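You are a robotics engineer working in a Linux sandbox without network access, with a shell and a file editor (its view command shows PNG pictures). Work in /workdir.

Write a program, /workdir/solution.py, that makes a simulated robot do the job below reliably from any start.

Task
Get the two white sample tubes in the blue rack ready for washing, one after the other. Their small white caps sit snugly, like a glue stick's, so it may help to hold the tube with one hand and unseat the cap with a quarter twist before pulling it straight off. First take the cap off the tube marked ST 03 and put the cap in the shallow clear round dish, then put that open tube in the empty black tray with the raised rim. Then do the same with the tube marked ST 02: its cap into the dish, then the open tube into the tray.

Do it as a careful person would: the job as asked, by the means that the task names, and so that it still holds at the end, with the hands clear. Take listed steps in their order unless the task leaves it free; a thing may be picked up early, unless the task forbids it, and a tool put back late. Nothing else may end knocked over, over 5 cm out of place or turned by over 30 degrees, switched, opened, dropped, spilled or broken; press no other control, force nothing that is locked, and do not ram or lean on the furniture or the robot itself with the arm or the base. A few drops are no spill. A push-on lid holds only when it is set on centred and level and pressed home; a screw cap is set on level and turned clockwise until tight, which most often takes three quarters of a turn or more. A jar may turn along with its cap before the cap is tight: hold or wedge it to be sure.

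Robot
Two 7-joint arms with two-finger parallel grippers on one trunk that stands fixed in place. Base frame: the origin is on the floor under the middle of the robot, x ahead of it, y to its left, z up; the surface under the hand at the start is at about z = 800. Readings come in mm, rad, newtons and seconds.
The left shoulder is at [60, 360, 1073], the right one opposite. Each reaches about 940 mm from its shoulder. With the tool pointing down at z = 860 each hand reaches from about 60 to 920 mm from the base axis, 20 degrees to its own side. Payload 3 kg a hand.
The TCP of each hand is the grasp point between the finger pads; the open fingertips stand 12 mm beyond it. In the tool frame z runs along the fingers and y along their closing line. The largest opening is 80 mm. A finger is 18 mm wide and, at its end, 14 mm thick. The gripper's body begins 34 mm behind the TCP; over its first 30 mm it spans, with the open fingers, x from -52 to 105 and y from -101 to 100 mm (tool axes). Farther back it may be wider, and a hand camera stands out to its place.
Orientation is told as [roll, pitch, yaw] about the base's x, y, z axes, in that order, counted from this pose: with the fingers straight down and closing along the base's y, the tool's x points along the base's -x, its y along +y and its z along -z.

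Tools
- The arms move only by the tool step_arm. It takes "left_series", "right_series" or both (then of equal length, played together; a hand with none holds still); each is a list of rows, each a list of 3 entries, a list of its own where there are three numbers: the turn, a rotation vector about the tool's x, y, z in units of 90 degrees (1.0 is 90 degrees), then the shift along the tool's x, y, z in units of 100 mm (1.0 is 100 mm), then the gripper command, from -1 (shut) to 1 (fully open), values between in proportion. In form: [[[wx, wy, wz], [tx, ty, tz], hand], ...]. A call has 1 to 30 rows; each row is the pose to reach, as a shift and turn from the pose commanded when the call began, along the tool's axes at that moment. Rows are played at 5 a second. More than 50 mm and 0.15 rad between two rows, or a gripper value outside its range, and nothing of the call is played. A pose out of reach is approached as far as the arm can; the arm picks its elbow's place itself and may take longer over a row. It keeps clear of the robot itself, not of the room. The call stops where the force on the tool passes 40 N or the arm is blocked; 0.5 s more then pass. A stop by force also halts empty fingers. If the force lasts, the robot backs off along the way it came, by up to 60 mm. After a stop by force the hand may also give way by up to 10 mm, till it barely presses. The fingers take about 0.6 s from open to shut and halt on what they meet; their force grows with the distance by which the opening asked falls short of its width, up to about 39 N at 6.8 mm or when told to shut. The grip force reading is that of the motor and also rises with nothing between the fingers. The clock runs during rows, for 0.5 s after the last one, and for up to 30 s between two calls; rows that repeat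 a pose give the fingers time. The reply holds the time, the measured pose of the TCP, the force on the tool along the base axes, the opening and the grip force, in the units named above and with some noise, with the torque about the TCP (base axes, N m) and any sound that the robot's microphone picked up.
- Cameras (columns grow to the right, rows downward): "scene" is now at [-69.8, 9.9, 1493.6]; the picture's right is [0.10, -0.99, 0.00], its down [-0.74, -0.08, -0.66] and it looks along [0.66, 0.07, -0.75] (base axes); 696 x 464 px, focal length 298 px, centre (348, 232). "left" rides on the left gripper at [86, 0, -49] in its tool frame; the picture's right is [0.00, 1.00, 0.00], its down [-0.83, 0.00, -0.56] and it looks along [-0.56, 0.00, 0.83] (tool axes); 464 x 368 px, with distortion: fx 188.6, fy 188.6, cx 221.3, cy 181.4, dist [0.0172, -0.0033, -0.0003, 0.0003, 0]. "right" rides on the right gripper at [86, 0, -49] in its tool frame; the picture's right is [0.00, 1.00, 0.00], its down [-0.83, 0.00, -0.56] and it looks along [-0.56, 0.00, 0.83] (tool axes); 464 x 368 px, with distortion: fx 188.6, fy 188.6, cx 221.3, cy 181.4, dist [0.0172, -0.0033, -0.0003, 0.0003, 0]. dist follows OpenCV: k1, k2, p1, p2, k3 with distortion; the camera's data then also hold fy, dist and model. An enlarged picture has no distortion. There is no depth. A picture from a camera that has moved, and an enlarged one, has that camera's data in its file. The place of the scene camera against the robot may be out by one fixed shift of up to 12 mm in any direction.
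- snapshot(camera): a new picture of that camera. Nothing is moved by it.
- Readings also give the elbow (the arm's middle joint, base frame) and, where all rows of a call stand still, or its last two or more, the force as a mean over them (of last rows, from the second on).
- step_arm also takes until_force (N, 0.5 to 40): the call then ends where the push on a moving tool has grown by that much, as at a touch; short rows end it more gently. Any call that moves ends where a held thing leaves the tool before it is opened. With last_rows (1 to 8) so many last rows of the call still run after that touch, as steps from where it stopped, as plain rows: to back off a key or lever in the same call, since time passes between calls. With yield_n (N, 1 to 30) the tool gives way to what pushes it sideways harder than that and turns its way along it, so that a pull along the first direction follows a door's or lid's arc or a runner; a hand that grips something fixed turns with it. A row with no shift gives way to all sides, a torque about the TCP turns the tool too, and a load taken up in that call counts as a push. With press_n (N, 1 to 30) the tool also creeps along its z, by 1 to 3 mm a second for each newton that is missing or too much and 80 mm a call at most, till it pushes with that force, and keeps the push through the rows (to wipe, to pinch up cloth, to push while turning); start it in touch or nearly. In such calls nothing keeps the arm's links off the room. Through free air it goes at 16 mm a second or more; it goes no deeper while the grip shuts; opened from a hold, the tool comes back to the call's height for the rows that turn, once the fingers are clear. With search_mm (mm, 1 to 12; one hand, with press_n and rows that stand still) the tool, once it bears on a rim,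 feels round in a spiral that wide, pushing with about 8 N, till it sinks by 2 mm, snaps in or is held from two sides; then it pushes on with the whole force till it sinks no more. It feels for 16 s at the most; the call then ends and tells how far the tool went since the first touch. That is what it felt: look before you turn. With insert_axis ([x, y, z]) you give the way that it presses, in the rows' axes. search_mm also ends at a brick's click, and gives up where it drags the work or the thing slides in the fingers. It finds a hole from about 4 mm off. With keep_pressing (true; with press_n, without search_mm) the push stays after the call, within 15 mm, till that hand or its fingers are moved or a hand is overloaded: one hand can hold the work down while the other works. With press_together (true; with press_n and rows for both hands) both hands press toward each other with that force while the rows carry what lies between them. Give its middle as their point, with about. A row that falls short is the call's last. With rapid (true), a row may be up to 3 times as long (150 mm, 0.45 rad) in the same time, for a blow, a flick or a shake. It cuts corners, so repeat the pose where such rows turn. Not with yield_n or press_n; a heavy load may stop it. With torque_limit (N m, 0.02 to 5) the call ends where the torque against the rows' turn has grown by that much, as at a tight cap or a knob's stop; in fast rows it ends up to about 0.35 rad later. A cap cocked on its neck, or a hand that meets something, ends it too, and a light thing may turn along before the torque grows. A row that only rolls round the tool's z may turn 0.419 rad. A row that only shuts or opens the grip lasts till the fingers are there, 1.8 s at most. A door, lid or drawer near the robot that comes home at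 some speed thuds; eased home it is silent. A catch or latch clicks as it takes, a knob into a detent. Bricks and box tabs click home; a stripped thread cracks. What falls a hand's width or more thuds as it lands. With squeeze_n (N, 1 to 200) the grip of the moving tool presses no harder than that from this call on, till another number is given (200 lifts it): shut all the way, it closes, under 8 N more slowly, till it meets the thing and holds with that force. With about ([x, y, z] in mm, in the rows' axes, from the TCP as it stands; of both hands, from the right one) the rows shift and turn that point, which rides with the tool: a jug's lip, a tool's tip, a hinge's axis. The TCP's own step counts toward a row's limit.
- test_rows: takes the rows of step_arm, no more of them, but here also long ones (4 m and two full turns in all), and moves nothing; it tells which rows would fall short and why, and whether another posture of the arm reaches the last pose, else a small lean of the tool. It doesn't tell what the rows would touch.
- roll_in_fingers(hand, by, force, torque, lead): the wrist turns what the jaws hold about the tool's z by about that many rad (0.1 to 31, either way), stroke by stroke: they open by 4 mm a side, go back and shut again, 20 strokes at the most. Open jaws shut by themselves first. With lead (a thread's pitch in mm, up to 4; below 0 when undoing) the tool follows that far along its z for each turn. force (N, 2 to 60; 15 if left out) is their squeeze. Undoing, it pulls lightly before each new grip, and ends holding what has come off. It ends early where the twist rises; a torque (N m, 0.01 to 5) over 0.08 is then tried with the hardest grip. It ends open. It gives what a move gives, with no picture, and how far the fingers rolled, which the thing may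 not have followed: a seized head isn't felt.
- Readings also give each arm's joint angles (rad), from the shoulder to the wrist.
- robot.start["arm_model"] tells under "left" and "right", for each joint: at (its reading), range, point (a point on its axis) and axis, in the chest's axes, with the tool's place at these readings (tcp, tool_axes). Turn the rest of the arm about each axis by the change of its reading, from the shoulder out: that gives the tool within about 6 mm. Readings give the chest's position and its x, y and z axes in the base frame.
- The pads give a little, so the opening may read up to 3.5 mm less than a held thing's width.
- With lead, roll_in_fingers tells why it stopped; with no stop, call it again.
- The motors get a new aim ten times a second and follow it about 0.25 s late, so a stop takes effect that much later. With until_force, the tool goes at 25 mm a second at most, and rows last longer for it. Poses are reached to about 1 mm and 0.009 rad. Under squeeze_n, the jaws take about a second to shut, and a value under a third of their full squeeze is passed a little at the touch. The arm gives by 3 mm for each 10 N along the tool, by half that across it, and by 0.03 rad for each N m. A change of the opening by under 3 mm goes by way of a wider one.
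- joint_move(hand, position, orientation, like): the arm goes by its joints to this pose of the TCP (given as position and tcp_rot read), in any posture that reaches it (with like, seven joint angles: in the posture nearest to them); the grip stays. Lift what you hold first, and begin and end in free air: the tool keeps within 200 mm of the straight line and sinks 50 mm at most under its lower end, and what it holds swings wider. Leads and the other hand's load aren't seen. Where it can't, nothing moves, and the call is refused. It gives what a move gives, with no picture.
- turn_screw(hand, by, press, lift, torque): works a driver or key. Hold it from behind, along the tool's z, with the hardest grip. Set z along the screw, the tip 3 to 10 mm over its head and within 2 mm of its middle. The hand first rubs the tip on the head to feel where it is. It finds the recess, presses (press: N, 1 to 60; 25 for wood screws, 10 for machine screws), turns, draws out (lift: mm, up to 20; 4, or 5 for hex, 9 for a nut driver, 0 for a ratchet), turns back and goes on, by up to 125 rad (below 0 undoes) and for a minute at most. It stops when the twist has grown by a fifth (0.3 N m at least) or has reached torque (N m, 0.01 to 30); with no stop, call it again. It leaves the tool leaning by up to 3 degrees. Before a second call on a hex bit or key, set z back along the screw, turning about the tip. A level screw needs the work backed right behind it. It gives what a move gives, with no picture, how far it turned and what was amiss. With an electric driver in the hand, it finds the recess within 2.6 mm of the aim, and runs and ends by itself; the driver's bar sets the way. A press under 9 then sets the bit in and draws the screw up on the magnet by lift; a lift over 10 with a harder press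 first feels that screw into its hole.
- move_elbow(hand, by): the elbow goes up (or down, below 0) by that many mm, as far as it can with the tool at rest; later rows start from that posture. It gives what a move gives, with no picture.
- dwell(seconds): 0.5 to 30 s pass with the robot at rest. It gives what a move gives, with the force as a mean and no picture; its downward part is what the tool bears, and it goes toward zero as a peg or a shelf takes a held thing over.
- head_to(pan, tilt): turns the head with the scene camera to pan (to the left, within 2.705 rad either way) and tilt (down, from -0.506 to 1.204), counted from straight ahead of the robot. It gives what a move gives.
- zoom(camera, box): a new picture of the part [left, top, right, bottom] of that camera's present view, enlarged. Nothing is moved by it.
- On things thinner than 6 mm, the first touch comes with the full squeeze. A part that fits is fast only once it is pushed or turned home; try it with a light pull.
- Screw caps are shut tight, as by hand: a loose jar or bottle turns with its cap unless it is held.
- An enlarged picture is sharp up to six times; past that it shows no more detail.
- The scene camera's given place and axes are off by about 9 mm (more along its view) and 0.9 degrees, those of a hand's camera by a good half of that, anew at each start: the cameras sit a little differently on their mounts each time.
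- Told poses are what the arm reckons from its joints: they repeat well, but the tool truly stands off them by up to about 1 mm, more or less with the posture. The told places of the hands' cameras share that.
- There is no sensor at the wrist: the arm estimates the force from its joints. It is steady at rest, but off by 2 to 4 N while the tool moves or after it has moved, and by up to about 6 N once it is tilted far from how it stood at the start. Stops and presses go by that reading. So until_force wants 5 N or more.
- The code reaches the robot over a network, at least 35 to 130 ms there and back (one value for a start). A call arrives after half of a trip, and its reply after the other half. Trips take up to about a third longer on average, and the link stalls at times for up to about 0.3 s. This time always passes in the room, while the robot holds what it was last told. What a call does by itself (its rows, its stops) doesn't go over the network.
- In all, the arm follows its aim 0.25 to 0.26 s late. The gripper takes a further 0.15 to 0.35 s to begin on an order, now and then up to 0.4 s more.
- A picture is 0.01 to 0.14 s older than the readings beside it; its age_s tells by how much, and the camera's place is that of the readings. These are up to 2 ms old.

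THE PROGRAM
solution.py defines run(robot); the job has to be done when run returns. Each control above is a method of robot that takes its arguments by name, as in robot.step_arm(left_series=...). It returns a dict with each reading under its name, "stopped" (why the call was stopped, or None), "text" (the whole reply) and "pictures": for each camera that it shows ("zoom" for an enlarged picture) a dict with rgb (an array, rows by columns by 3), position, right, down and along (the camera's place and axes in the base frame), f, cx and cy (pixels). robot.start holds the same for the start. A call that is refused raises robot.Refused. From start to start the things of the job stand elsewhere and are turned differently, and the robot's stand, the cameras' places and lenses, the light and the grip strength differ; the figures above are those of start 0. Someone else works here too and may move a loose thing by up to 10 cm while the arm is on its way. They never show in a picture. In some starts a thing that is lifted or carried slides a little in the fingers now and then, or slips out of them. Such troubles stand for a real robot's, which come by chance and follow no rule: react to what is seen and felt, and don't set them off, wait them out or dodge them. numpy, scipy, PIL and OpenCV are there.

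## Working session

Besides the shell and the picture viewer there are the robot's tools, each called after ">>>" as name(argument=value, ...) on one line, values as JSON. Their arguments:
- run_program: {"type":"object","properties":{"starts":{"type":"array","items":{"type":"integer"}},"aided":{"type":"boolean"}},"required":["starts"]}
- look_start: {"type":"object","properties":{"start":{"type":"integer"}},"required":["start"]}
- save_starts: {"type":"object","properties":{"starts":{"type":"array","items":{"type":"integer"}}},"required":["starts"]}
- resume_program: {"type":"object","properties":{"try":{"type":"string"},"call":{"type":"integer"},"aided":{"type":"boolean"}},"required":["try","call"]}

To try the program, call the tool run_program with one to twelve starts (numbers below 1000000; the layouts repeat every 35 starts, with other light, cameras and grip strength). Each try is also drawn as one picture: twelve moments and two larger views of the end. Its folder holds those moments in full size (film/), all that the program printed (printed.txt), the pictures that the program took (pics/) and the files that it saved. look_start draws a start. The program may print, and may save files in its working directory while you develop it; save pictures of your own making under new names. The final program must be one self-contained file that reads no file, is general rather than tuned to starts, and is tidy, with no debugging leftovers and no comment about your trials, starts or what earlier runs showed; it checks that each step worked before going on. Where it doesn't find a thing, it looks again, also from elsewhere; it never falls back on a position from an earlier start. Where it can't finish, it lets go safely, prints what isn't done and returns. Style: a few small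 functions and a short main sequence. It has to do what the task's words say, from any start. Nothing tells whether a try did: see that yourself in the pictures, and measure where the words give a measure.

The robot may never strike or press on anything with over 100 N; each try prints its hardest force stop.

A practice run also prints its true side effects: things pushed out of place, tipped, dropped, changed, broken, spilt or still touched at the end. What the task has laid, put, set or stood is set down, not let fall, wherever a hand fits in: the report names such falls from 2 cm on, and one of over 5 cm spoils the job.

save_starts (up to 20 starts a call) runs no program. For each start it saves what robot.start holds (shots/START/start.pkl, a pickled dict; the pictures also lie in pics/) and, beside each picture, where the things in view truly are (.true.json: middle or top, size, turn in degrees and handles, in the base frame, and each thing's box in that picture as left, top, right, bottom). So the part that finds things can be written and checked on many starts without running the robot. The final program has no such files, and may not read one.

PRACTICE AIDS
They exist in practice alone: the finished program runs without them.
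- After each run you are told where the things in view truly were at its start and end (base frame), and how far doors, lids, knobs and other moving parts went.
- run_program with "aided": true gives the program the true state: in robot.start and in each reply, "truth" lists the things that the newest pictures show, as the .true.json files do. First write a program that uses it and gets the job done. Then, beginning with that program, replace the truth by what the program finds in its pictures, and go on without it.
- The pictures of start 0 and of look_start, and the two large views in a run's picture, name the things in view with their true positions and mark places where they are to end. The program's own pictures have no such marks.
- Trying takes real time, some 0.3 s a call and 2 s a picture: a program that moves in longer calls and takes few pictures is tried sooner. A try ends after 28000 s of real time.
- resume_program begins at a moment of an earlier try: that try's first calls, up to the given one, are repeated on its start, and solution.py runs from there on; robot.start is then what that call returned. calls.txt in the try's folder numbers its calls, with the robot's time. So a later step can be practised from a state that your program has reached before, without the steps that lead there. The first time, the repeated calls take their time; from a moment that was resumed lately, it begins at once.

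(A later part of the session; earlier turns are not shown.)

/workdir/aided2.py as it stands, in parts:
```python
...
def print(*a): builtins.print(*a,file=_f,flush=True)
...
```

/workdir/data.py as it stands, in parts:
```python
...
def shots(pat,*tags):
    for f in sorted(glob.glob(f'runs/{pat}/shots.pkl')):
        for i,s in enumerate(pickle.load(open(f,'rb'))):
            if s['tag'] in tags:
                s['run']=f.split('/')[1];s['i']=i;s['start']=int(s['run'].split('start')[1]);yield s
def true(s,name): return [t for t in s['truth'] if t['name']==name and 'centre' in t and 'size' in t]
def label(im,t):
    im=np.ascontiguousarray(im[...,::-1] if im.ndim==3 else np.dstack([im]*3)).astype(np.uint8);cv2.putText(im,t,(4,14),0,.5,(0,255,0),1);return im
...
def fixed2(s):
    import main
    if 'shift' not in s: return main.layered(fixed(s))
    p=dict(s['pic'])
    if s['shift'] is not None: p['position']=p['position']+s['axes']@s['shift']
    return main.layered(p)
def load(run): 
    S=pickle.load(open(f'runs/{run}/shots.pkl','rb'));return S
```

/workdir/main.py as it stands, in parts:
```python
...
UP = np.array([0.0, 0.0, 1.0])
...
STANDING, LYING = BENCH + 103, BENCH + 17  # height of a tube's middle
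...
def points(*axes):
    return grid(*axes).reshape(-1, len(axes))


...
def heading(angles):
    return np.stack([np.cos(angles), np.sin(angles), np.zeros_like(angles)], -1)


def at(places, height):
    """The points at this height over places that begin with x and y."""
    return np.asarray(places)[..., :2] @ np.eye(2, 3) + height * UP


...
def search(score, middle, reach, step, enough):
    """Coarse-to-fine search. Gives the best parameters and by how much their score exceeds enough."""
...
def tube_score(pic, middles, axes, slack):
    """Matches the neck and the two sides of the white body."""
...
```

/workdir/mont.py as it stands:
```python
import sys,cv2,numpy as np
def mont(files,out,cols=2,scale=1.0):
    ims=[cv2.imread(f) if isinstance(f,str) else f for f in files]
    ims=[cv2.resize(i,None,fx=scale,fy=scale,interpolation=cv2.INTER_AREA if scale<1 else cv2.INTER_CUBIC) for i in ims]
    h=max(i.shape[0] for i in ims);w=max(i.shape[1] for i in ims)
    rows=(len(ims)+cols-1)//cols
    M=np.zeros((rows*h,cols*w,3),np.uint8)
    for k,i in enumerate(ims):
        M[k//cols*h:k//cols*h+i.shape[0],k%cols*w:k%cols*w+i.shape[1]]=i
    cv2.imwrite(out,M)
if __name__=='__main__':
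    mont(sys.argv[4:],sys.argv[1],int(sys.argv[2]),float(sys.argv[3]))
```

```bash
cd /workdir && cat dev.py ed.py sm.py l2.sh lg.py sh.py; sh l2.sh 035_start86 110 180 tube tray
```

```text
# ================= development wrapper
import pickle as _pk, sys as _sys, traceback as _tb
_log=open('log.txt','w');_SH=[];_last={};_truth={}
def _p(*a): print(*a,file=_log,flush=True)
def _where():
    f=_sys._getframe(2);n=[]
    while f:
        if f.f_globals is globals() and not f.f_code.co_name.startswith(('_','<')) and f.f_code.co_name not in('run','attempt','photo','look','play','move'): n.append(f.f_code.co_name)
        f=f.f_back
    return n[:3][::-1]
def _where2(): return _where()
def _short(r):
    return ' '.join(f"{t['name'].split()[-1]}{[int(v) for v in t['centre']]}/{int(t['yaw'])}/{t['tilt']}".replace(' ','') for t in r.get('truth',[]) if t['name'] in('sample tube','tube cap','petri dish','black tube tray','blue tube rack') and 'centre' in t and 'tilt' in t)
class _Proxy:
    def __init__(s,r): s._r=r;_last.update(r.start)
    def __getattr__(s,n):
        a=getattr(s._r,n)
        if n in('start','Refused'): return a
        def _call(**k):
            try: r=a(**k)
            except s._r.Refused as e: _p('TROUBLE refused',n,e,k.get('position'));raise
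            w=_where();_last['n']=_last.get('n',0)+1
            if n in('snapshot','zoom'):
                c=k['camera'];h=c if c!='scene' else 'left'
                if n=='zoom': _SH.pop()
                _SH.append(dict(tag=w[-1] if w else '',path=w,cam=c,pic=list(r['pictures'].values())[0],truth=r.get('truth',[]),pos=np.array(_last[h+'_position']),axes=turn('xyz',_last[h+'_tcp_rot'])@FINGERS_DOWN,width=_last[h+'_grip_width'],shift=_truth.get(c)))
                if n=='snapshot': _p('#%d'%_last['n'],'PIC',len(_SH)-1,c,'/'.join(w),_short(r))
            else:
                _last.update(r);h='left' if 'left_series' in k or k.get('hand')=='left' else 'right'
                extra=[f'{q}:{v}'[:160] for q,v in r.items() if not q.startswith(('left_','right_','chest','head','stopped','stops so','left joints','right joints')) and q not in('t','text','truth','pictures')]
                _p('#%d'%_last['n'],r['t'],h,'/'.join(w),n if n!='step_arm' else '',r[h+'_position'],'F',r[h+'_force'],'w',r[h+'_grip_width'],r[h+'_finger_force'],'q'+str(np.round(r[h+'_joint angles'],1).tolist()).replace(' ','') if h=='left' else '','STOP '+r['stopped'][:110] if r['stopped'] else '',*extra)
                if r.get('truth'): _p('      ',_short(r))
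            return r
        return _call
def _wrap(name):
    f=globals()[name]
    def _g(*a,**k):
        r=f(*a,**k)
        if not(name.startswith('fit_') and r[1]<-.08 and 'survey' in _where2()): _p('   FIT',name,*[np.round(np.float64(v),2).tolist() for v in (r if isinstance(r,tuple) else (r,))],*[v for v in a if isinstance(v,str)])
        return r
    globals()[name]=_g
for _n in [n for n in list(globals()) if n.startswith('fit_') or n in('caps_in','is_capped')]: _wrap(_n)
_cal=Arm.calibrate
def _cal2(s,*a): _cal(s,*a);_truth[s.name]=s.camera_shift;_p('   CAL',s.name,s.camera_shift)
Arm.calibrate=_cal2
def _tinit(s,*a): Exception.__init__(s,*a);_p('TROUBLE',*a)
Trouble.__init__=_tinit
_run=run
def run(robot):
    try: _run(_Proxy(robot));_p('END')
    except Exception: _p('CRASH',_tb.format_exc())
    finally: _pk.dump(_SH,open('shots.pkl','wb'))
s=open('main.py').read()
def rep(a,b):
    global s
    assert s.count(a)>=1,a
    s=s.replace(a,b)
def between(a,b,new):
    global s
    i=s.index(a);j=s.index(b,i);s=s[:i]+new+s[j:]
def save(): open('main.py','w').write(s)
import sys,glob,re,pickle,numpy as np
for d in sorted(glob.glob(f'runs/{sys.argv[1]}*'),key=lambda d:int(d.split('start')[1])):
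    L=open(d+'/log.txt').read().split('\n');last='';notes=[];T={};g=0
    for i,l in enumerate(L):
        if l.startswith('#'): last=l.split()[0]
        cur={}
        for n,c,y,t in re.findall(r'(tube|cap|dish|tray|rack)(\[.*?\])/(-?\d+)/(\d+)',l): cur.setdefault(n,[]).append((np.array(eval(c)),int(y),int(t)))
        for n,v in cur.items():
            if n in('dish','tray','rack') and n in T and np.linalg.norm(T[n][0][0]-v[0][0])>12: notes.append(f'{last} MOVED {n} {T[n][0][0]} -> {v[0][0]}')
            if len(v)==(2 if n in('tube','cap') else 1): T[n]=v;T.setdefault(n+'0',v)
        if 'grip_tube/fingers' in l: g=l.split(' w ')[1].split()[1]
        if l.startswith('TROUBLE'): notes.append(last+' '+l[:150])
        elif l.startswith('CRASH'): notes+=L[-8:]
        elif 'heard' in l and 'pop' not in l: notes.append(re.sub(r'q\[.*?\]|stopped in row','',l)[:170])
        elif 'STOP' in l and 'release_tube' not in l and not('lay_tube/lower' in l and 817<eval(re.search(r'\[.*?\]',l)[0])[2]<826): notes.append(re.sub(r'q\[.*?\]|stopped in row','',l)[:170])
    n=sum(' dwell ' in l for l in L);o=''
    if all(k in T for k in('tray','dish','cap','tube','rack')):
        c,y,_=T['tray'][0];a=np.radians(y);R=np.array([[np.cos(a),np.sin(a)],[-np.sin(a),np.cos(a)]])
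        o=' tubes '+' '.join(f"{np.round(R@(t[0]-c)[:2]).astype(int).tolist()}z{t[0][2]}" for t in T['tube'])+' caps '+' '.join(f"r{np.linalg.norm((t[0]-T['dish'][0][0])[:2]):.0f}z{t[0][2]}t{t[2]}" for t in T['cap'])+' moved '+' '.join(f"{k}{np.linalg.norm(T[k][0][0]-T[k+'0'][0][0]):.0f}" for k in('rack','dish','tray'))
    print('==',d[5:],'g',g,o,f'dwells {n}' if n else '',open(d+'/printed.txt').read().strip()[:120])
    for x in notes: print('     ',x)
python lg.py "$@" | cut -c1-260 | sed 's/q\[[^]]*\]//; s/STOP stopped in row/STOP/; s/(left hand).*|/|/; s/(right hand).*|/|/'
import sys,re
L=open(f'runs/{sys.argv[1]}/log.txt').read().split('\n');a,b=int(sys.argv[2]),int(sys.argv[3]);keep=sys.argv[4:];n=0;out=''
def tr(l): return ' '.join(sorted(w for w in l.split() if re.match(r'(%s)\['%'|'.join(keep),w))) if keep else ''
for l in L:
    if l.startswith('#'): n=int(l.split()[0][1:])
    if a<=n<=b:
        if l.startswith('       '): out+=' | '+tr(l)
        elif ' PIC ' in l: out+='\n'+' '.join(l.split()[:5])+' | '+tr(l)
        else: out+='\n'+re.sub(r'\S+/(\S+/\S+)',r'\1',l).replace(', ',',')[:190]
print(out)
import pickle,sys,cv2
from mont import mont
S=pickle.load(open(f'runs/{sys.argv[1]}/shots.pkl','rb'))
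tags=sys.argv[4:]
ims=[]
for i,s in enumerate(S):
    if s['tag'] in tags or str(i) in tags:
        im=s['pic']['rgb'][...,::-1].copy();cv2.putText(im,f"{i} {s['tag']}",(4,16),0,.6,(0,255,0),2);ims.append(im)
mont(ims,'v/a.png',int(sys.argv[2]),float(sys.argv[3]))

#110 114.5 left face_rack/jump joint_move [521.8,-6.8,1060.4] F [-0.2,0.9,-0.3] w 49.9 0.0   | tray[459,148,812]/79/0 tube[684,-164,903]/-100/0 tube[685,-99,903]/-80/0
#111 115.5 left face_rack/fingers  [521.9,-6.4,1060.4] F [-0.2,1.5,-0.5] w 49.9 0.1   | tray[459,148,812]/79/0 tube[684,-164,903]/-100/0 tube[685,-99,903]/-80/0
#112 PIC 32 left take_tube/find_tube/face_rack | tray[459,148,812]/79/0 tube[684,-164,903]/-100/0 tube[685,-99,903]/-80/0
   FIT fit_rack [682.75,-70.75,1.56] 0.23
#113 117.7 left inspect/views_of  [597.3,-102.4,919.7] F [-2.4,0.1,1.1] w 49.9 0.0   | tray[459,148,812]/79/0 tube[684,-164,903]/-100/0 tube[685,-99,903]/-80/0
#114 PIC 33 left find_tube/inspect/views_of | tray[459,148,812]/79/0 tube[684,-164,903]/-100/0 tube[685,-99,903]/-80/0
#116 119.0 left inspect/views_of  [597.3,-186.9,919.4] F [-1.8,1.9,1.0] w 49.9 0.1   | tray[459,148,812]/79/0 tube[684,-164,903]/-100/0 tube[685,-99,903]/-80/0
#117 PIC 34 left find_tube/inspect/views_of | tray[459,148,812]/79/0 tube[684,-164,903]/-100/0 tube[685,-99,903]/-80/0
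   FIT fit_standing [682.29,-165.49,904.75] 0.35
   FIT fit_standing [682.29,-165.49,905.0] 0.31
#119 121.3 left take_tube/grip_tube  [679.4,-166.5,912.9] F [-1.6,0.7,0.5] w 49.9 0.0   | tube[684,-164,903]/-100/0 tube[685,-99,903]/-80/0
#120 122.9 left grip_tube/fingers  [679.6,-166.1,912.7] F [-1.2,0.7,0.5] w 17.6 31.8   | tube[684,-165,904]/-100/0 tube[685,-99,903]/-80/0
#121 125.4 left put_tube/take_tube  [679.1,-165.2,1059.9] F [-1.1,1.4,-0.1] w 15.8 31.7   | tube[685,-164,994]/-116/3 tube[685,-99,903]/-80/0
#122 127.0 left take_tube/leave_rack  [557.9,-165.0,1059.3] F [0.2,0.9,0.4] w 15.8 32.1   | tray[459,148,812]/79/0 tube[564,-164,993]/-116/3 tube[685,-99,903]/-80/0
#123 128.5 left take_tube/leave_rack  [512.4,-11.6,1059.3] F [-1.6,1.2,-0.7] w 15.8 32.0   | tray[459,148,812]/79/0 tube[487,-11,999]/-113/30 tube[685,-99,903]/-80/0
#124 131.9 left swing_over/jump joint_move [488.3,147.3,1059.8] F [-0.8,0.3,-1.5] w 15.8 31.5   | tray[459,148,812]/79/0 tube[425,161,1054]/-101/92 tube[685,-99,903]/-80/0
#125 133.4 left lay_tube/over_tray  [516.4,294.9,1080.5] F [0.0,0.5,-1.4] w 15.8 31.9   | tray[459,148,812]/79/0 tube[453,309,1075]/-101/92 tube[685,-99,903]/-80/0
#126 PIC 35 left lay_tube/over_tray/look_past_tube | tray[459,148,812]/79/0 tube[452,309,1075]/-101/92 tube[685,-99,903]/-80/0
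   FIT fit_tray [461.88,145.62,-0.19] 0.27
#127 135.6 left lay_tube/over_tray  [486.3,141.5,1060.2] F [-0.3,-0.1,-2.0] w 15.8 31.9   | tray[459,148,812]/79/0 tube[422,155,1054]/-100/92 tube[685,-99,903]/-80/0
#128 137.4 left lay_tube/over_tray  [486.0,140.7,919.7] F [-0.1,-0.5,-0.6] w 15.8 32.5   | tray[459,148,812]/79/0 tube[422,153,914]/-100/92 tube[685,-99,903]/-80/0
#129 PIC 36 left lay_tube/over_tray/look_past_tube | tray[459,148,812]/79/0 tube[422,153,914]/-100/92 tube[685,-99,903]/-80/0
   FIT fit_tray [458.75,144.38,-0.16] 0.2
   FIT fit_tray [461.25,145.0,-0.18] 0.2
   FIT fit_held [-24.62,0.0,-3.75] 0.5
#130 138.5 left put_tube/lay_tube  [491.6,172.4,883.1] F [0.3,-0.3,-0.9] w 15.8 32.4   | tray[459,148,812]/79/0 tube[427,185,881]/-98/95 tube[685,-99,903]/-80/0
#131 140.7 left lay_tube/lower  [491.1,173.3,842.4] F [0.5,-0.5,-2.2] w 15.8 32.8   | tray[459,148,812]/79/0 tube[427,186,840]/-98/95 tube[685,-99,903]/-80/0
#132 143.1 left lay_tube/lower  [492.9,173.3,824.2] F [0.0,0.2,-0.4] w 15.8 32.2  STOP 9 | tray[459,148,812]/79/0 tube[429,186,826]/-97/99 tube[685,-99,903]/-
#133 144.5 left lay_tube/fingers  [491.5,173.3,824.1] F [0.0,0.7,-0.5] w 31.9 0.1   | tray[459,148,812]/79/0 tube[428,186,826]/-97/100 tube[685,-99,903]/-80/0
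#134 146.2 left lay_tube/rise  [491.9,173.6,1058.9] F [-0.1,0.2,-0.1] w 31.9 0.0   | tray[459,148,812]/79/0 tube[428,186,826]/-97/100 tube[685,-99,903]/-80/0
#135 PIC 37 left put_tube | tray[459,148,812]/79/0 tube[428,186,826]/-97/100 tube[685,-99,903]/-80/0
   FIT fit_tray [461.25,146.88,-0.2] 0.42
   FIT fit_lying [429.15,183.05,-0.19] 0.32
TROUBLE the tube is not seen lying in the tray
#136 150.0 left park_left/jump joint_move [470.0,400.3,1179.5] F [-0.3,-0.6,-0.4] w 31.9 0.1   | tube[428,186,826]/-97/100 tube[685,-99,903]/-80/0
#137 151.1 right survey/overview head_to [480.3,-400.6,1219.8] F [-0.6,-0.3,0.3] w 30.8 0.2   | tube[428,186,826]/-97/100 tube[685,-99,903]/-80/0
#138 PIC 38 scene put_tube/survey/overview | tube[428,186,826]/-97/100 tube[685,-99,903]/-80/0
   FIT fit_tray [463.12,152.5,-0.18] 0.33
   FIT fit_tray [648.12,-82.5,1.57] -0.05
#139 153.7 right survey/overview head_to [480.3,-400.6,1219.8] F [-0.9,-0.5,0.2] w 30.8 0.0   | tube[428,186,826]/-97/100 tube[685,-99,903]/-80/0
#140 PIC 39 scene face_rack/survey/overview | tube[428,186,826]/-97/100 tube[685,-99,903]/-80/0
   FIT fit_rack [692.5,-66.25,1.56] 0.21
#141 157.7 left face_rack/jump joint_move [522.4,-7.1,1060.0] F [-1.3,0.3,0.3] w 31.9 0.1   | tray[459,148,812]/79/0 tube[428,186,826]/-97/100 tube[685,-99,903]/-80/0
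#142 159.4 left face_rack/fingers  [522.8,-6.1,1059.9] F [-1.5,0.1,0.8] w 49.9 0.1   | tray[459,148,812]/79/0 tube[428,186,826]/-97/100 tube[685,-99,903]/-80/0
#143 PIC 40 left take_tube/find_tube/face_rack | tray[459,148,812]/79/0 tube[428,186,826]/-97/100 tube[685,-99,903]/-80/0
   FIT fit_rack [682.75,-70.0,-1.58] 0.31
#144 161.6 left inspect/views_of  [597.7,-100.6,920.6] F [-1.8,-0.6,0.8] w 49.9 0.2   | tray[459,148,812]/79/0 tube[428,186,826]/-97/100 tube[685,-99,903]/-80/0
#145 PIC 41 left find_tube/inspect/views_of | tray[459,148,812]/79/0 tube[428,186,826]/-97/100 tube[685,-99,903]/-80/0
#147 163.1 left inspect/views_of  [599.0,-186.8,918.3] F [-2.3,1.2,0.7] w 49.9 0.1   | tray[459,148,812]/79/0 tube[428,186,826]/-97/100 tube[685,-99,903]/-80/0
#148 PIC 42 left find_tube/inspect/views_of | tray[459,148,812]/79/0 tube[428,186,826]/-97/100 tube[685,-99,903]/-80/0
   FIT fit_standing [702.78,-184.98,906.25] -0.21
   FIT fit_standing [702.78,-184.98,906.0] -0.23
   FIT fit_leaning [696.16,-129.36,691.03,-170.73] -0.1
#150 164.9 left park_left/leave_rack  [557.6,-186.9,919.2] F [-1.2,0.3,1.4] w 49.9 0.0   | tray[459,148,812]/79/0 tube[428,186,826]/-97/100 tube[685,-99,903]/-80/0
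#151 166.7 left park_left/leave_rack  [512.1,-10.0,1058.9] F [-1.1,0.4,0.1] w 49.9 0.2   | tray[459,148,812]/79/0 tube[428,186,826]/-97/100 tube[685,-99,903]/-80/0
#152 169.7 left park_left/jump joint_move [470.1,400.5,1180.1] F [-0.8,-0.8,-1.5] w 49.9 0.1   | tube[428,186,826]/-97/100 tube[685,-99,903]/-80/0
#153 170.7 right pick_up_tube/overview head_to [480.3,-400.6,1219.8] F [0.7,-1.8,1.0] w 30.8 0.0   | tube[428,186,826]/-97/100 tube[685,-99,903]/-80/0
#154 PIC 43 scene take_tube/pick_up_tube/overview | tube[428,186,826]/-97/100 tube[685,-99,903]/-80/0
#155 172.4 left swing_over/jump joint_move [458.4,214.8,1060.3] F [0.0,0.3,0.5] w 49.9 0.0   | tray[459,148,812]/79/0 tube[428,186,826]/-97/100 tube[685,-99,903]/-80/0
#156 PIC 44 left put_tube/take_tube/pick_up_tube | tray[459,148,812]/79/0 tube[428,186,826]/-97/100 tube[685,-99,903]/-80/0
   FIT fit_lying [430.25,182.5,-0.15] 0.26
#157 176.4 left swing_over/jump joint_move [454.6,178.7,1060.5] F [0.2,-0.6,-0.5] w 49.9 0.1   | tray[459,148,812]/79/0 tube[428,186,826]/-97/100 tube[685,-99,903]/-80/0
#158 PIC 45 left put_tube/take_tube/pick_up_tube | tray[459,148,812]/79/0 tube[428,186,826]/-97/100 tube[685,-99,903]/-80/0
   FIT fit_lying [429.5,183.25,-0.18] 0.33
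#159 177.9 left pick_up_tube/fingers  [454.6,178.7,1060.4] F [0.2,-0.7,-0.7] w 39.8 0.1   | tray[459,148,812]/79/0 tube[428,186,826]/-97/100 tube[685,-99,903]/-80/0
#160 178.7 left take_tube/pick_up_tube  [439.6,181.2,1059.9] F [-0.3,-0.3,-0.7] w 39.8 0.1   | tray[459,148,812]/79/0 tube[428,186,826]/-97/100 tube[685,-99,903]/-80/0
#161 187.8 left pick_up_tube/lower  [439.6,182.0,846.9] F [0.0,-1.1,0.0] w 39.8 0.0   | tray[459,148,812]/79/0 tube[428,186,826]/-97/100 tube[685,-99,903]/-80/0
#162 190.3 left pick_up_tube/lower  [438.9,181.0,816.9] F [-0.9,-0.1,1.1] w 39.8 0.1   | tray[459,148,812]/79/0 tube[428,186,826]/-97/100 tube[685,-99,903]/-80/0
#163 191.5 left pick_up_tube/fingers  [438.9,181.0,816.9] F [-0.9,-0.1,0.7] w 16.9 32.3   | tray[458,148,812]/79/0 tube[428,183,826]/-95/99 tube[685,-99,903]/-80/0
#164 193.5 left pick_up_tube/rise  [439.5,180.7,1059.9] F [0.2,-1.3,-1.5] w 16.9 32.0   | tray[458,148,812]/79/0 tube[428,183,1069]/-95/99 tube[685,-99,903]/-80/0
#165 194.6 left swing_over/jump joint_move [487.8,148.0,1059.8] F [-0.2,0.6,-1.1] w 16.9 32.1   | tray[458,148,812]/79/0 tube[476,151,1069]/-98/96 tube[685,-99,903]/-80/0
#166 196.0 left lay_tube/over_tray  [509.1,296.8,1080.1] F [0.0,-2.2,-1.1] w 16.9 31.9   | tray[458,148,812]/79/0 tube[497,300,1089]/-98/96 tube[685,-99,903]/-80/0
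#167 PIC 46 left lay_tube/over_tray/look_past_tube | tray[458,148,812]/79/0 tube[497,300,1088]/-98/96 tube[685,-99,903]/-80/0
   FIT fit_tray [461.88,146.88,-0.19] 0.22
#168 198.3 left lay_tube/over_tray  [486.9,141.6,1059.9] F [0.4,-1.2,-1.2] w 16.9 31.9   | tray[458,148,812]/79/0 tube[475,145,1069]/-98/96 tube[685,-99,903]/-80/0
#169 200.1 left lay_tube/over_tray  [486.6,143.0,920.6] F [-1.0,-0.3,-1.6] w 16.9 32.2   | tray[458,148,812]/79/0 tube[475,146,929]/-98/96 tube[685,-99,903]/-80/0
#170 PIC 47 left lay_tube/over_tray/look_past_tube | tray[458,148,812]/79/0 tube[475,146,929]/-98/96 tube[685,-99,903]/-80/0
   FIT fit_tray [459.38,147.5,-0.2] 0.21
   FIT fit_tray [461.25,147.5,-0.2] 0.2
   FIT fit_held [-10.0,0.0,-1.62] 0.6
#171 201.3 left put_tube/lay_tube  [477.3,177.8,883.6] F [-1.3,-1.9,-1.3] w 16.9 32.0   | tray[458,148,812]/79/0 tube[466,180,893]/-97/99 tube[685,-99,903]/-80/0
#172 203.4 left lay_tube/lower  [476.8,178.2,843.1] F [-2.1,0.1,-0.2] w 16.9 32.0   | tray[458,148,812]/79/0 tube[465,181,852]/-97/99 tube[685,-99,903]/-80/0
#173 206.0 left lay_tube/lower  [477.0,177.6,815.6] F [-1.7,1.7,3.8] w 16.9 31.8   | tray[459,148,812]/79/0 tube[466,180,825]/-97/98 tube[685,-99,903]/-80/0
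#174 207.8 left lay_tube/fingers  [477.1,177.6,815.7] F [-0.5,1.4,-0.2] w 31.9 0.0   | tray[459,148,812]/79/0 tube[468,181,817]/-100/94 tube[685,-99,903]/-80/0
#175 209.7 left lay_tube/rise  [477.2,178.3,1058.2] F [0.0,-0.1,-1.5] w 31.9 0.1   | tray[459,148,812]/79/0 tube[468,181,817]/-100/94 tube[685,-99,903]/-80/0
#176 PIC 48 left put_tube | tray[459,148,812]/79/0 tube[468,181,817]/-100/94 tube[685,-99,903]/-80/0
   FIT fit_tray [462.5,146.88,-0.19] 0.44
   FIT fit_lying [428.65,183.55,3.01] 0.09
TROUBLE the tube is not seen lying in the tray
#177 213.3 left park_left/jump joint_move [470.3,400.4,1180.7] F [0.2,0.4,0.2] w 31.9 0.1   | tube[468,181,817]/-100/94 tube[685,-99,903]/-80/0
#178 214.3 right survey/overview head_to [480.2,-400.7,1219.8] F [1.0,0.0,0.4] w 30.8 0.0   | tube[468,181,817]/-100/94 tube[685,-99,903]/-80/0
#179 PIC 49 scene put_tube/survey/overview | tube[468,181,817]/-100/94 tube[685,-99,903]/-80/0
   FIT fit_tray [464.38,152.5,-0.2] 0.36
   FIT fit_tray [648.12,-82.5,1.57] -0.05
#180 216.7 right survey/overview head_to [480.3,-400.6,1219.8] F [0.9,-0.4,0.4] w 30.8 0.1   | tube[468,181,817]/-100/94 tube[685,-99,903]/-80/0
```

```bash
cd /workdir && sed -n 316,465p main.py
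```

```text
def plan_release(dish, caps, tubes):
    """The spot in the dish and the hand's axes that keep clear of the rim, the other cap and the tubes."""
    plans = points(np.arange(-20, 21, 2), np.arange(-20, 21, 2), np.linspace(-1.6, 1.6, 33))
    spots, tool_x = dish + at(plans, 0), -heading(plans[:, 2])

    def offset(thing):
        return ((thing - spots) * tool_x).sum(1), ((thing - spots) * np.cross(UP, tool_x)).sum(1)

    def clearance(thing, middle, half_x, half_y):
        x, y = offset(thing)
        return np.hypot(np.maximum(abs(x - middle) - half_x, 0), np.maximum(abs(y) - half_y, 0)) - CAP_RADIUS

    x, y = offset(dish)
    fingers = [DISH_RADIUS - 3 - np.hypot(abs(x) + 9, abs(y) + 30)]
    fingers += [clearance(cap, -2, 12, 30) for cap in caps or [dish - 14 * tool_x]]
    body = [np.full(len(plans), 35.0)]
    body += [clearance(tube, *part) for tube in tubes for part in ((0, 45, 102), (55, 55, 25))]
    best = (3 * np.min(fingers, 0) + np.min(body, 0) - 10 * abs(plans[:, 2])).argmax()
    return spots[best], down(plans[best, 2])


# ---------------------------------------------------------------- arms

class Arm:
    def __init__(self, robot, name):
        self.robot, self.name, self.grip, self.camera_shift = robot, name, 1.0, np.zeros(3)
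        self.note(robot.start)

    def note(self, reply):
        self.position = np.array(reply[self.name + "_position"])
        self.axes = turn("xyz", reply[self.name + "_tcp_rot"]) @ FINGERS_DOWN
        self.width, self.force = reply[self.name + "_grip_width"], np.array(reply[self.name + "_force"])
        return reply

    @property
    def holding(self):
        return self.grip == -1 and self.width > 10

    def place(self, spots):
        return self.position + spots @ self.axes.T

    def play(self, shift, spin, count, **options):
        """Shifts and turns the tool evenly over so many rows; only a guarded call may stop early."""
        shift, spin = shift @ self.axes / 100, spin @ self.axes / (np.pi / 2)
        rows = [[(spin * i / count).tolist(), (shift * i / count).tolist(), self.grip] for i in range(1, count + 1)]
        reply = self.note(self.robot.step_arm(**{self.name + "_series": rows}, **options))
        if reply["stopped"] and "until_force" not in options:
            raise Trouble(reply["stopped"])
        return reply

    def move(self, position, axes=None, step=40, **options):
        """Goes straight to a pose. Tells whether a guarded move ended at a touch."""
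        axes = self.axes if axes is None else axes
        for _ in range(2):
            shift, spin = position - self.position, Rotation.from_matrix(axes @ self.axes.T).as_rotvec()
            count = int(max(np.linalg.norm(shift) / step, np.linalg.norm(spin) / 0.12)) + 1
            touched = bool(self.play(shift, spin, min(count, 30), **options)["stopped"])
            if touched or np.linalg.norm(position - self.position) < 12:
                return touched
        raise Trouble(f"the {self.name} hand does not reach its place")

    def jump(self, position, axes, posture):
        """Goes to a pose by the joints, ending near this posture; goes straight if the arm finds no such way."""
        angles = Rotation.from_matrix(axes @ FINGERS_DOWN).as_euler("xyz")
        try:
            reply = self.robot.joint_move(hand=self.name, position=[float(v) for v in position],
                                          orientation=angles.tolist(), like=[float(v) for v in posture])
        except self.robot.Refused:
            return self.move(position, axes)
        if self.note(reply)["stopped"]:
            raise Trouble(reply["stopped"])

    def fingers(self, opening, squeeze=200):
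        self.grip = opening / 40 - 1
        self.play(0 * UP, 0 * UP, 2, squeeze_n=squeeze)

    def rise(self, height=CARRY):
        if height > self.position[2] + 3:
            self.move(at(self.position, height))

    def look(self, middle=None, reach=None):
        pic = photo(self.robot, self.name, middle, reach)
        return dict(pic, position=pic["position"] + self.axes @ self.camera_shift)

    def calibrate(self):
        """Finds where the hand's camera truly sits from where it sees the finger pads."""
        pic = photo(self.robot, self.name, self.position, (30, 65, 25))
        self.camera_shift, margin = search(partial(pad_score, pic, self), np.zeros(3), (14, 14, 14), (2, 2, 2), 0.5)
        if margin < 0:
            self.move(self.position - [40, 0, 0])
            raise Trouble(f"the {self.name} camera does not see its fingers")

    def edges_between_fingers(self):
        """The edges seen where the top of a held cap would be."""
        spots = self.place(grid(np.arange(-23, 7, 0.5), np.arange(-21, 21, 0.5), [-13])[:, :, 0])
        patch = np.nan_to_num(sample(self.look(self.position, (25, 25, 25)), "light", spots))
        return np.dstack(np.gradient(cv2.GaussianBlur(patch, (0, 0), 1.5)))

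    def lower(self, goal, axes, shortfall, touch=6):
        """Goes gently down to the goal or to a touch, which must not come too early."""
        if not self.move(goal + 30 * UP, axes, step=15, until_force=10):
            self.move(goal, axes, step=3, until_force=touch)
        if self.position[2] > goal[2] + shortfall:
            raise Trouble(f"the {self.name} hand met something on its way down")


# ---------------------------------------------------------------- the job

class Job:
    def __init__(self, robot):
        self.robot, self.left, self.right = robot, Arm(robot, "left"), Arm(robot, "right")
        self.places = {}  # where the rack, the dish and the tray were last seen
        self.seats = {}  # each tube's place in the rack's own axes
        self.standing = {}  # where the tubes that have not been taken out were last seen
        self.bench_before = None  # scene picture from before a thing is taken up
        self.caps_done = 0
        self.laid = []  # where the tubes in the tray were last seen
        self.free_side = None  # points to the half of the tray that is still empty

    def stage(self):
        """Where the left hand changes between pointing down and pointing at the rack."""
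        return at(self.places["rack"], CARRY) + [-170, 60, 0]

    def leave_rack(self):
        left, stage = self.left, self.stage()
        left.move(np.r_[stage[0] + 45, left.position[1:]], step=25)
        left.move(stage, ahead(0.5))

    def park_left(self):
        if np.linalg.norm(self.left.position - LEFT_HOME) > 20:
            if self.left.axes[2, 2] > -0.3:
                self.leave_rack()
            self.left.rise()
            self.left.jump(LEFT_HOME, down(-1.5), [-0.1, -0.3, 0, 2.1, 0, 1.3, -1.6])

    def park(self):
        if np.linalg.norm(self.right.position - RIGHT_HOME) > 20:
            self.right.rise()
            self.right.move(RIGHT_HOME, down(0))
        self.park_left()

    def overview(self, pan=0.0):
        self.park()
        self.robot.head_to(pan=pan, tilt=0.85)
        return photo(self.robot, "scene")

    def survey(self, name, fit, enlarge=False):
        """Finds a thing with the scene camera, looking ahead first and then to either side."""
        for pan, ys in ((0.0, (-420, -140, 140, 420)), (-0.6, (-650, -400)), (0.6, (400, 650))):
```

```bash
cd /workdir && python sh.py 035_start86 2 1.5 36 37 47 48
```

```text
(no output)
```

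View /workdir/v/a.png

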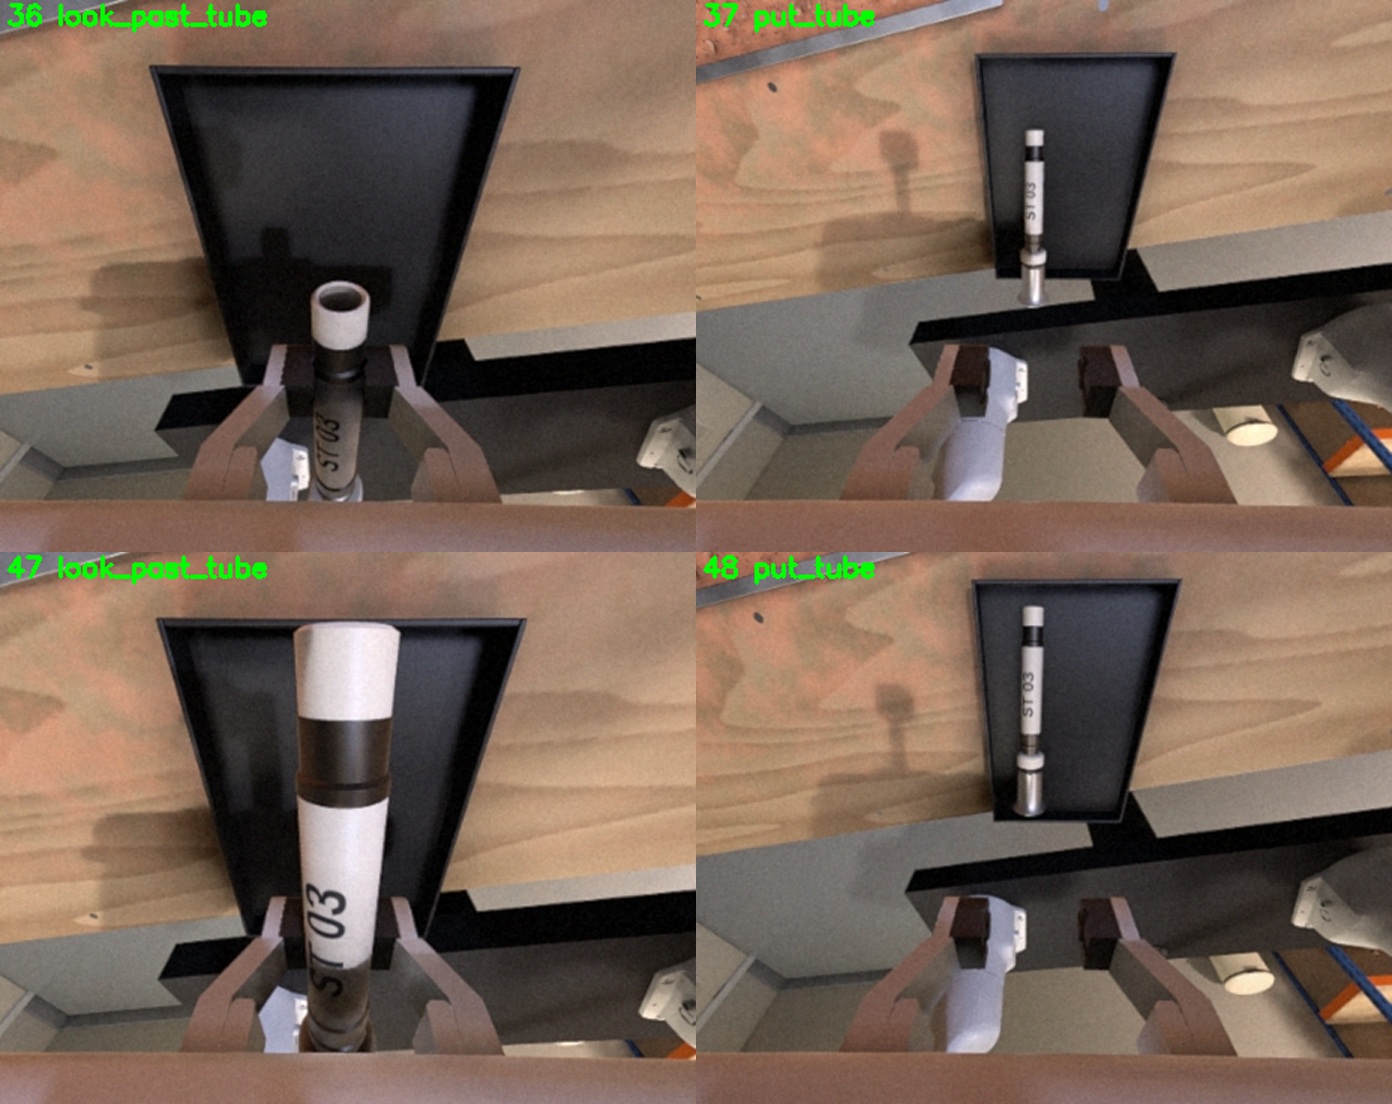

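```bash
cd /workdir && cat data.py t18.py t22.py; ls runs | wc -l; nproc
```

```text
import pickle,glob,numpy as np,cv2
from mont import mont
def shots(pat,*tags):
    for f in sorted(glob.glob(f'runs/{pat}/shots.pkl')):
        for i,s in enumerate(pickle.load(open(f,'rb'))):
            if s['tag'] in tags:
                s['run']=f.split('/')[1];s['i']=i;s['start']=int(s['run'].split('start')[1]);yield s
def true(s,name): return [t for t in s['truth'] if t['name']==name and 'centre' in t and 'size' in t]
def label(im,t):
    im=np.ascontiguousarray(im[...,::-1] if im.ndim==3 else np.dstack([im]*3)).astype(np.uint8);cv2.putText(im,t,(4,14),0,.5,(0,255,0),1);return im
_c={}
def fixed(s):
    import t2
    from scipy.spatial.transform import Rotation
    c=s['cam'];p=dict(s['pic'])
    if c=='scene': return p
    k=s['start'],c
    if k not in _c:
        d=pickle.load(open(f'shots/{s["start"]}/start.pkl','rb'))
        _c[k]=t2.calib(d['pictures'][c],np.array(d[c+'_position']),Rotation.from_euler('xyz',d[c+'_tcp_rot']).as_matrix()@t2.DOWN,d[c+'_grip_width'],(8.6,-6,.2,9.2))[0]
    p['position']=p['position']+s['axes']@_c[k];return p
def plan(p,c,half,step,z):
    import vis
    G=vis.grid(c[0]+np.arange(half,-half,-step),c[1]+np.arange(half,-half,-step),[z])[:,:,0]
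    u,v=vis.pixels(p,G);return cv2.remap(p['rgb'],np.float32(u-.5),np.float32(v-.5),1)
def fixed2(s):
    import main
    if 'shift' not in s: return main.layered(fixed(s))
    p=dict(s['pic'])
    if s['shift'] is not None: p['position']=p['position']+s['axes']@s['shift']
    return main.layered(p)
def load(run): 
    S=pickle.load(open(f'runs/{run}/shots.pkl','rb'));return S
from data import *
import main
from main import *
def score(pic,poses,slack,foot):
    m,ax=at(poses,LYING),heading(poses[:,2])-0.06*UP;slack+=1.5
    s=tube_score(pic,m,ax,slack)
    if not foot: return s
    fr=tube_frames(pic,m,ax);f=0
    for side in(-1,1):
        edge=m[:,None]+np.r_[points(np.arange(-80,-44,7),[11.5*side],[0]),points([-33,-28],[14*side],[0])]@fr
        f=f+contrast(pic,'white',edge,-side*slack*fr[:,1:2])/2
    return (3*s+f)/4
R={0:[],1:[]}
for s in shots('02[1-4]*','put_tube','pick_up_tube'):
    if s['cam']!='left': continue
    T=[t for t in true(s,'sample tube') if t['tilt']>60]
    if not T: continue
    t=min(T,key=lambda t:np.linalg.norm(np.array(t['centre'])[:2]-s['pos'][:2]));c=np.array(t['centre'],float);p=fixed2(s);o=''
    for foot in(0,1):
        b,q=search(lambda a,k:score(p,a,k,foot),at(c,0),(16,16,3.3),(4,4,.08),0)
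        f,qf=search(lambda a,k:score(p,a,k,foot),at(b,b[2]+np.pi)+58*heading(b[2]),(16,16,.3),(4,4,.08),0)
        R[foot].append((q,qf));o+=f' {np.round(b-c)[:2]} {q:.2f} {qf:.2f} |'
    if t['tilt']!=94 or q<.62: print(s['run'],t['tilt'],o)
for k in R: A=np.array(R[k]);print(k,len(A),A.min(0).round(2),A.mean(0).round(2),A.max(0).round(2),(A[:,0]-A[:,1]).min().round(2))
exec(open('t20.py').read().split('def v0')[0])
R=[]
for s in pickle.load(open('held.pkl','rb')):
    b,q=fit_held(fixed2(s),A(s));x=s['c'][0];R.append((b[0]-x,q))
    if abs(b[0]-x)>4 or q<.4: print(s['run'],s['i'],x.round(),s['tilt'],b.round(),round(q,2))
R=np.array(R);print(len(R),R.min(0),R.max(0),R.std(0))
108
2
```

```bash
cd /workdir && cat t20.py | head -40; grep -n "held.pkl" *.py | head; cat > t32.py <<'E'
from data import *
from main import *
S=load('035_start86');s=S[48];p=fixed2(s)
def score(poses,slack): return tube_score(p, at(poses, LYING), heading(poses[:, 2]) - 0.06 * UP, slack + 1.5)
print(search(score,np.array([468,181,-.17]),(8,8,.2),(4,4,.08),0))
print(search(score,np.array([428,183,3.0]),(8,8,.2),(4,4,.08),0))
for c in ([468,181,-.17],[428,183,3.0]):
  for sl in(4,2,1,.5):
    T=np.array(c)+points(np.arange(-8,9,1),np.arange(-8,9,1),np.arange(-.16,.17,.02));sc=score(T,sl);print(c,sl,sc.max().round(2),T[sc.argmax()],np.sort(sc)[-64].round(2))
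E
python t32.py
```

```text
from data import *
import main,pickle
from main import *
D=[s for s in pickle.load(open('held.pkl','rb')) if s['pos'][2]<950]
class A: 
    def __init__(s,d): s.position=d['pos'];s.axes=d['axes'];s.width=d['width']
    def place(s,p): return s.position+p@s.axes.T
def v0(pic,arm,lo=-74,hi=14): 
    return search(lambda m,k:neck_score(pic,arm.place(m),arm.axes[:,0],k),np.array([(lo+hi)/2,0,1.5]),((hi-lo)/2,0,0),(2,1,1),0)
def v1(pic,arm,lo=-58,hi=14): 
    return search(lambda m,k:neck_score(pic,arm.place(m),arm.axes[:,0],k),np.array([(lo+hi)/2,0,0]),((hi-lo)/2,0,10),(2,1,2),0)
def band(pic,arm,m,k):
    mid=arm.place(m);fr=tube_frames(pic,mid,arm.axes[:,0]);ang=np.linspace(-.9,.9,7)
    def reg(hs,r): return sample(pic,'light',mid[:,None]+np.array([[h,r*np.sin(a),r*np.cos(a)] for h in hs for a in ang])@fr)
    body,neck,mouth=reg([56,59,62,65],9.5),reg([70,73,76,79],8.5),reg([84,87,90,93],8)
    return np.nan_to_num(np.minimum(np.percentile(body,15,1),np.percentile(mouth,15,1))-np.percentile(neck,60,1))
def v2(pic,arm,lo=-58,hi=14): 
    return search(partial(band,pic,arm),np.array([(lo+hi)/2,0,0]),((hi-lo)/2,0,10),(2,1,2),0)
for f in(v0,v1,v2):
    R=[]
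    for s in D:
        p=fixed2(s);a=A(s);x=s['c'][0]
        b,q=f(p,a,x-10,x+10);fl=[f(p,a,lo,hi) for lo,hi in((-58,x-18),(x+18,14)) if hi>lo+2];fb,fq=max(fl,key=lambda t:t[1])
        R.append((b[0]-x,q,fq,x,b[2]-(s['c'][2]-75*np.cos(np.radians(s['tilt'])))))
        if q-fq<.25 or x<-20: print(f.__name__,s['run'],s['i'],x.round(),s['tilt'],b.round(),round(q,2),fb.round(),round(fq,2))
    R=np.array(R);G=R[R[:,3]>-60];print(f.__name__,'min',G.min(0).round(2),'max',R.max(0).round(2),'sd',G.std(0).round(2))
t19.py:14:pickle.dump(D,open('held.pkl','wb'))
t20.py:4:D=[s for s in pickle.load(open('held.pkl','rb')) if s['pos'][2]<950]
t22.py:3:for s in pickle.load(open('held.pkl','rb')):
(array([ 4.6950e+02,  1.7725e+02, -1.8500e-01]), np.float32(0.8353718))
(array([428.75 , 183.5  ,   3.005]), np.float32(0.6446841))
[468, 181, -0.17] 4 0.92 [ 4.66e+02  1.75e+02 -1.50e-01] 0.91
[468, 181, -0.17] 2 0.91 [ 4.70e+02  1.77e+02 -1.90e-01] 0.89
[468, 181, -0.17] 1 0.89 [ 4.70e+02  1.77e+02 -1.90e-01] 0.83
[468, 181, -0.17] 0.5 0.86 [ 4.70e+02  1.77e+02 -1.90e-01] 0.77
[428, 183, 3.0] 4 0.93 [430.   186.     3.02] 0.92
[428, 183, 3.0] 2 0.84 [430.   184.     3.02] 0.81
[428, 183, 3.0] 1 0.75 [429. 183.   3.] 0.72
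[428, 183, 3.0] 0.5 0.69 [429. 183.   3.] 0.65
```

```bash
cd /workdir && cat t19.py; ls runs | sed 's/_start.*//' | sort | uniq -c | tail -20; du -sh runs; df -h . | tail -1
```

```text
from data import *
import main,pickle
from main import *
D=[]
for s in shots('0[12]*','look_past_tube'):
    if s['width']<10: continue
    T=true(s,'sample tube')
    if not T: continue
    t=min(T,key=lambda t:np.linalg.norm(np.array(t['centre'])-s['pos']))
    c=(np.array(t['centre'],float)-s['pos'])@s['axes']
    if np.linalg.norm(c)>100: continue
    s['c']=c;s['tilt']=t['tilt'];D.append(s)
    print(s['run'],s['i'],c.round(0),t['tilt'],s['pos'][2].round(),s['width'],end=' | ' if len(D)%2 else '\n')
pickle.dump(D,open('held.pkl','wb'))
ims=[label(s['pic']['rgb'][20:,130:310],f"{s['run'][1:3]}_{s['start']} {s['c'][0]:.0f} {s['tilt']}") for s in D if s['pos'][2]<950 or s['c'][0]<-20]
mont(ims,'v/a.png',16,.6)
     10 016
      1 017
      1 018
      2 019
      6 020
      2 021
      8 022
      4 023
     12 024
      1 025
      1 026
      6 027
     12 028
      2 029
      8 030
      1 031
      1 032
      8 033
      1 034
      6 035
5.5G	runs
/dev/vda        252G  7.4G   74G  10% /
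```

```bash
cd /workdir && cat > t19.py <<'E'
from data import *
import main,pickle
from main import *
D=[]
for s in shots('0[1-9]*','look_past_tube'):
    if s['width']<10 or s['pos'][2]>950: continue
    T=true(s,'sample tube')
    if not T: continue
    t=min(T,key=lambda t:np.linalg.norm(np.array(t['centre'])-s['pos']))
    c=(np.array(t['centre'],float)-s['pos'])@s['axes']
    if np.linalg.norm(c)>100: continue
    s['c']=c;s['tilt']=t['tilt'];D.append(s)
pickle.dump(D,open('held.pkl','wb'));print(len(D))
ims=[label(s['pic']['rgb'][20:,130:310],f"{s['run'][1:3]}_{s['start']} {s['c'][0]:.0f} {s['tilt']} w{s['width']}") for s in D if s['c'][0]<-16]
mont(ims,'v/a.png',8,1)
E
python t19.py
```

```text
157
```

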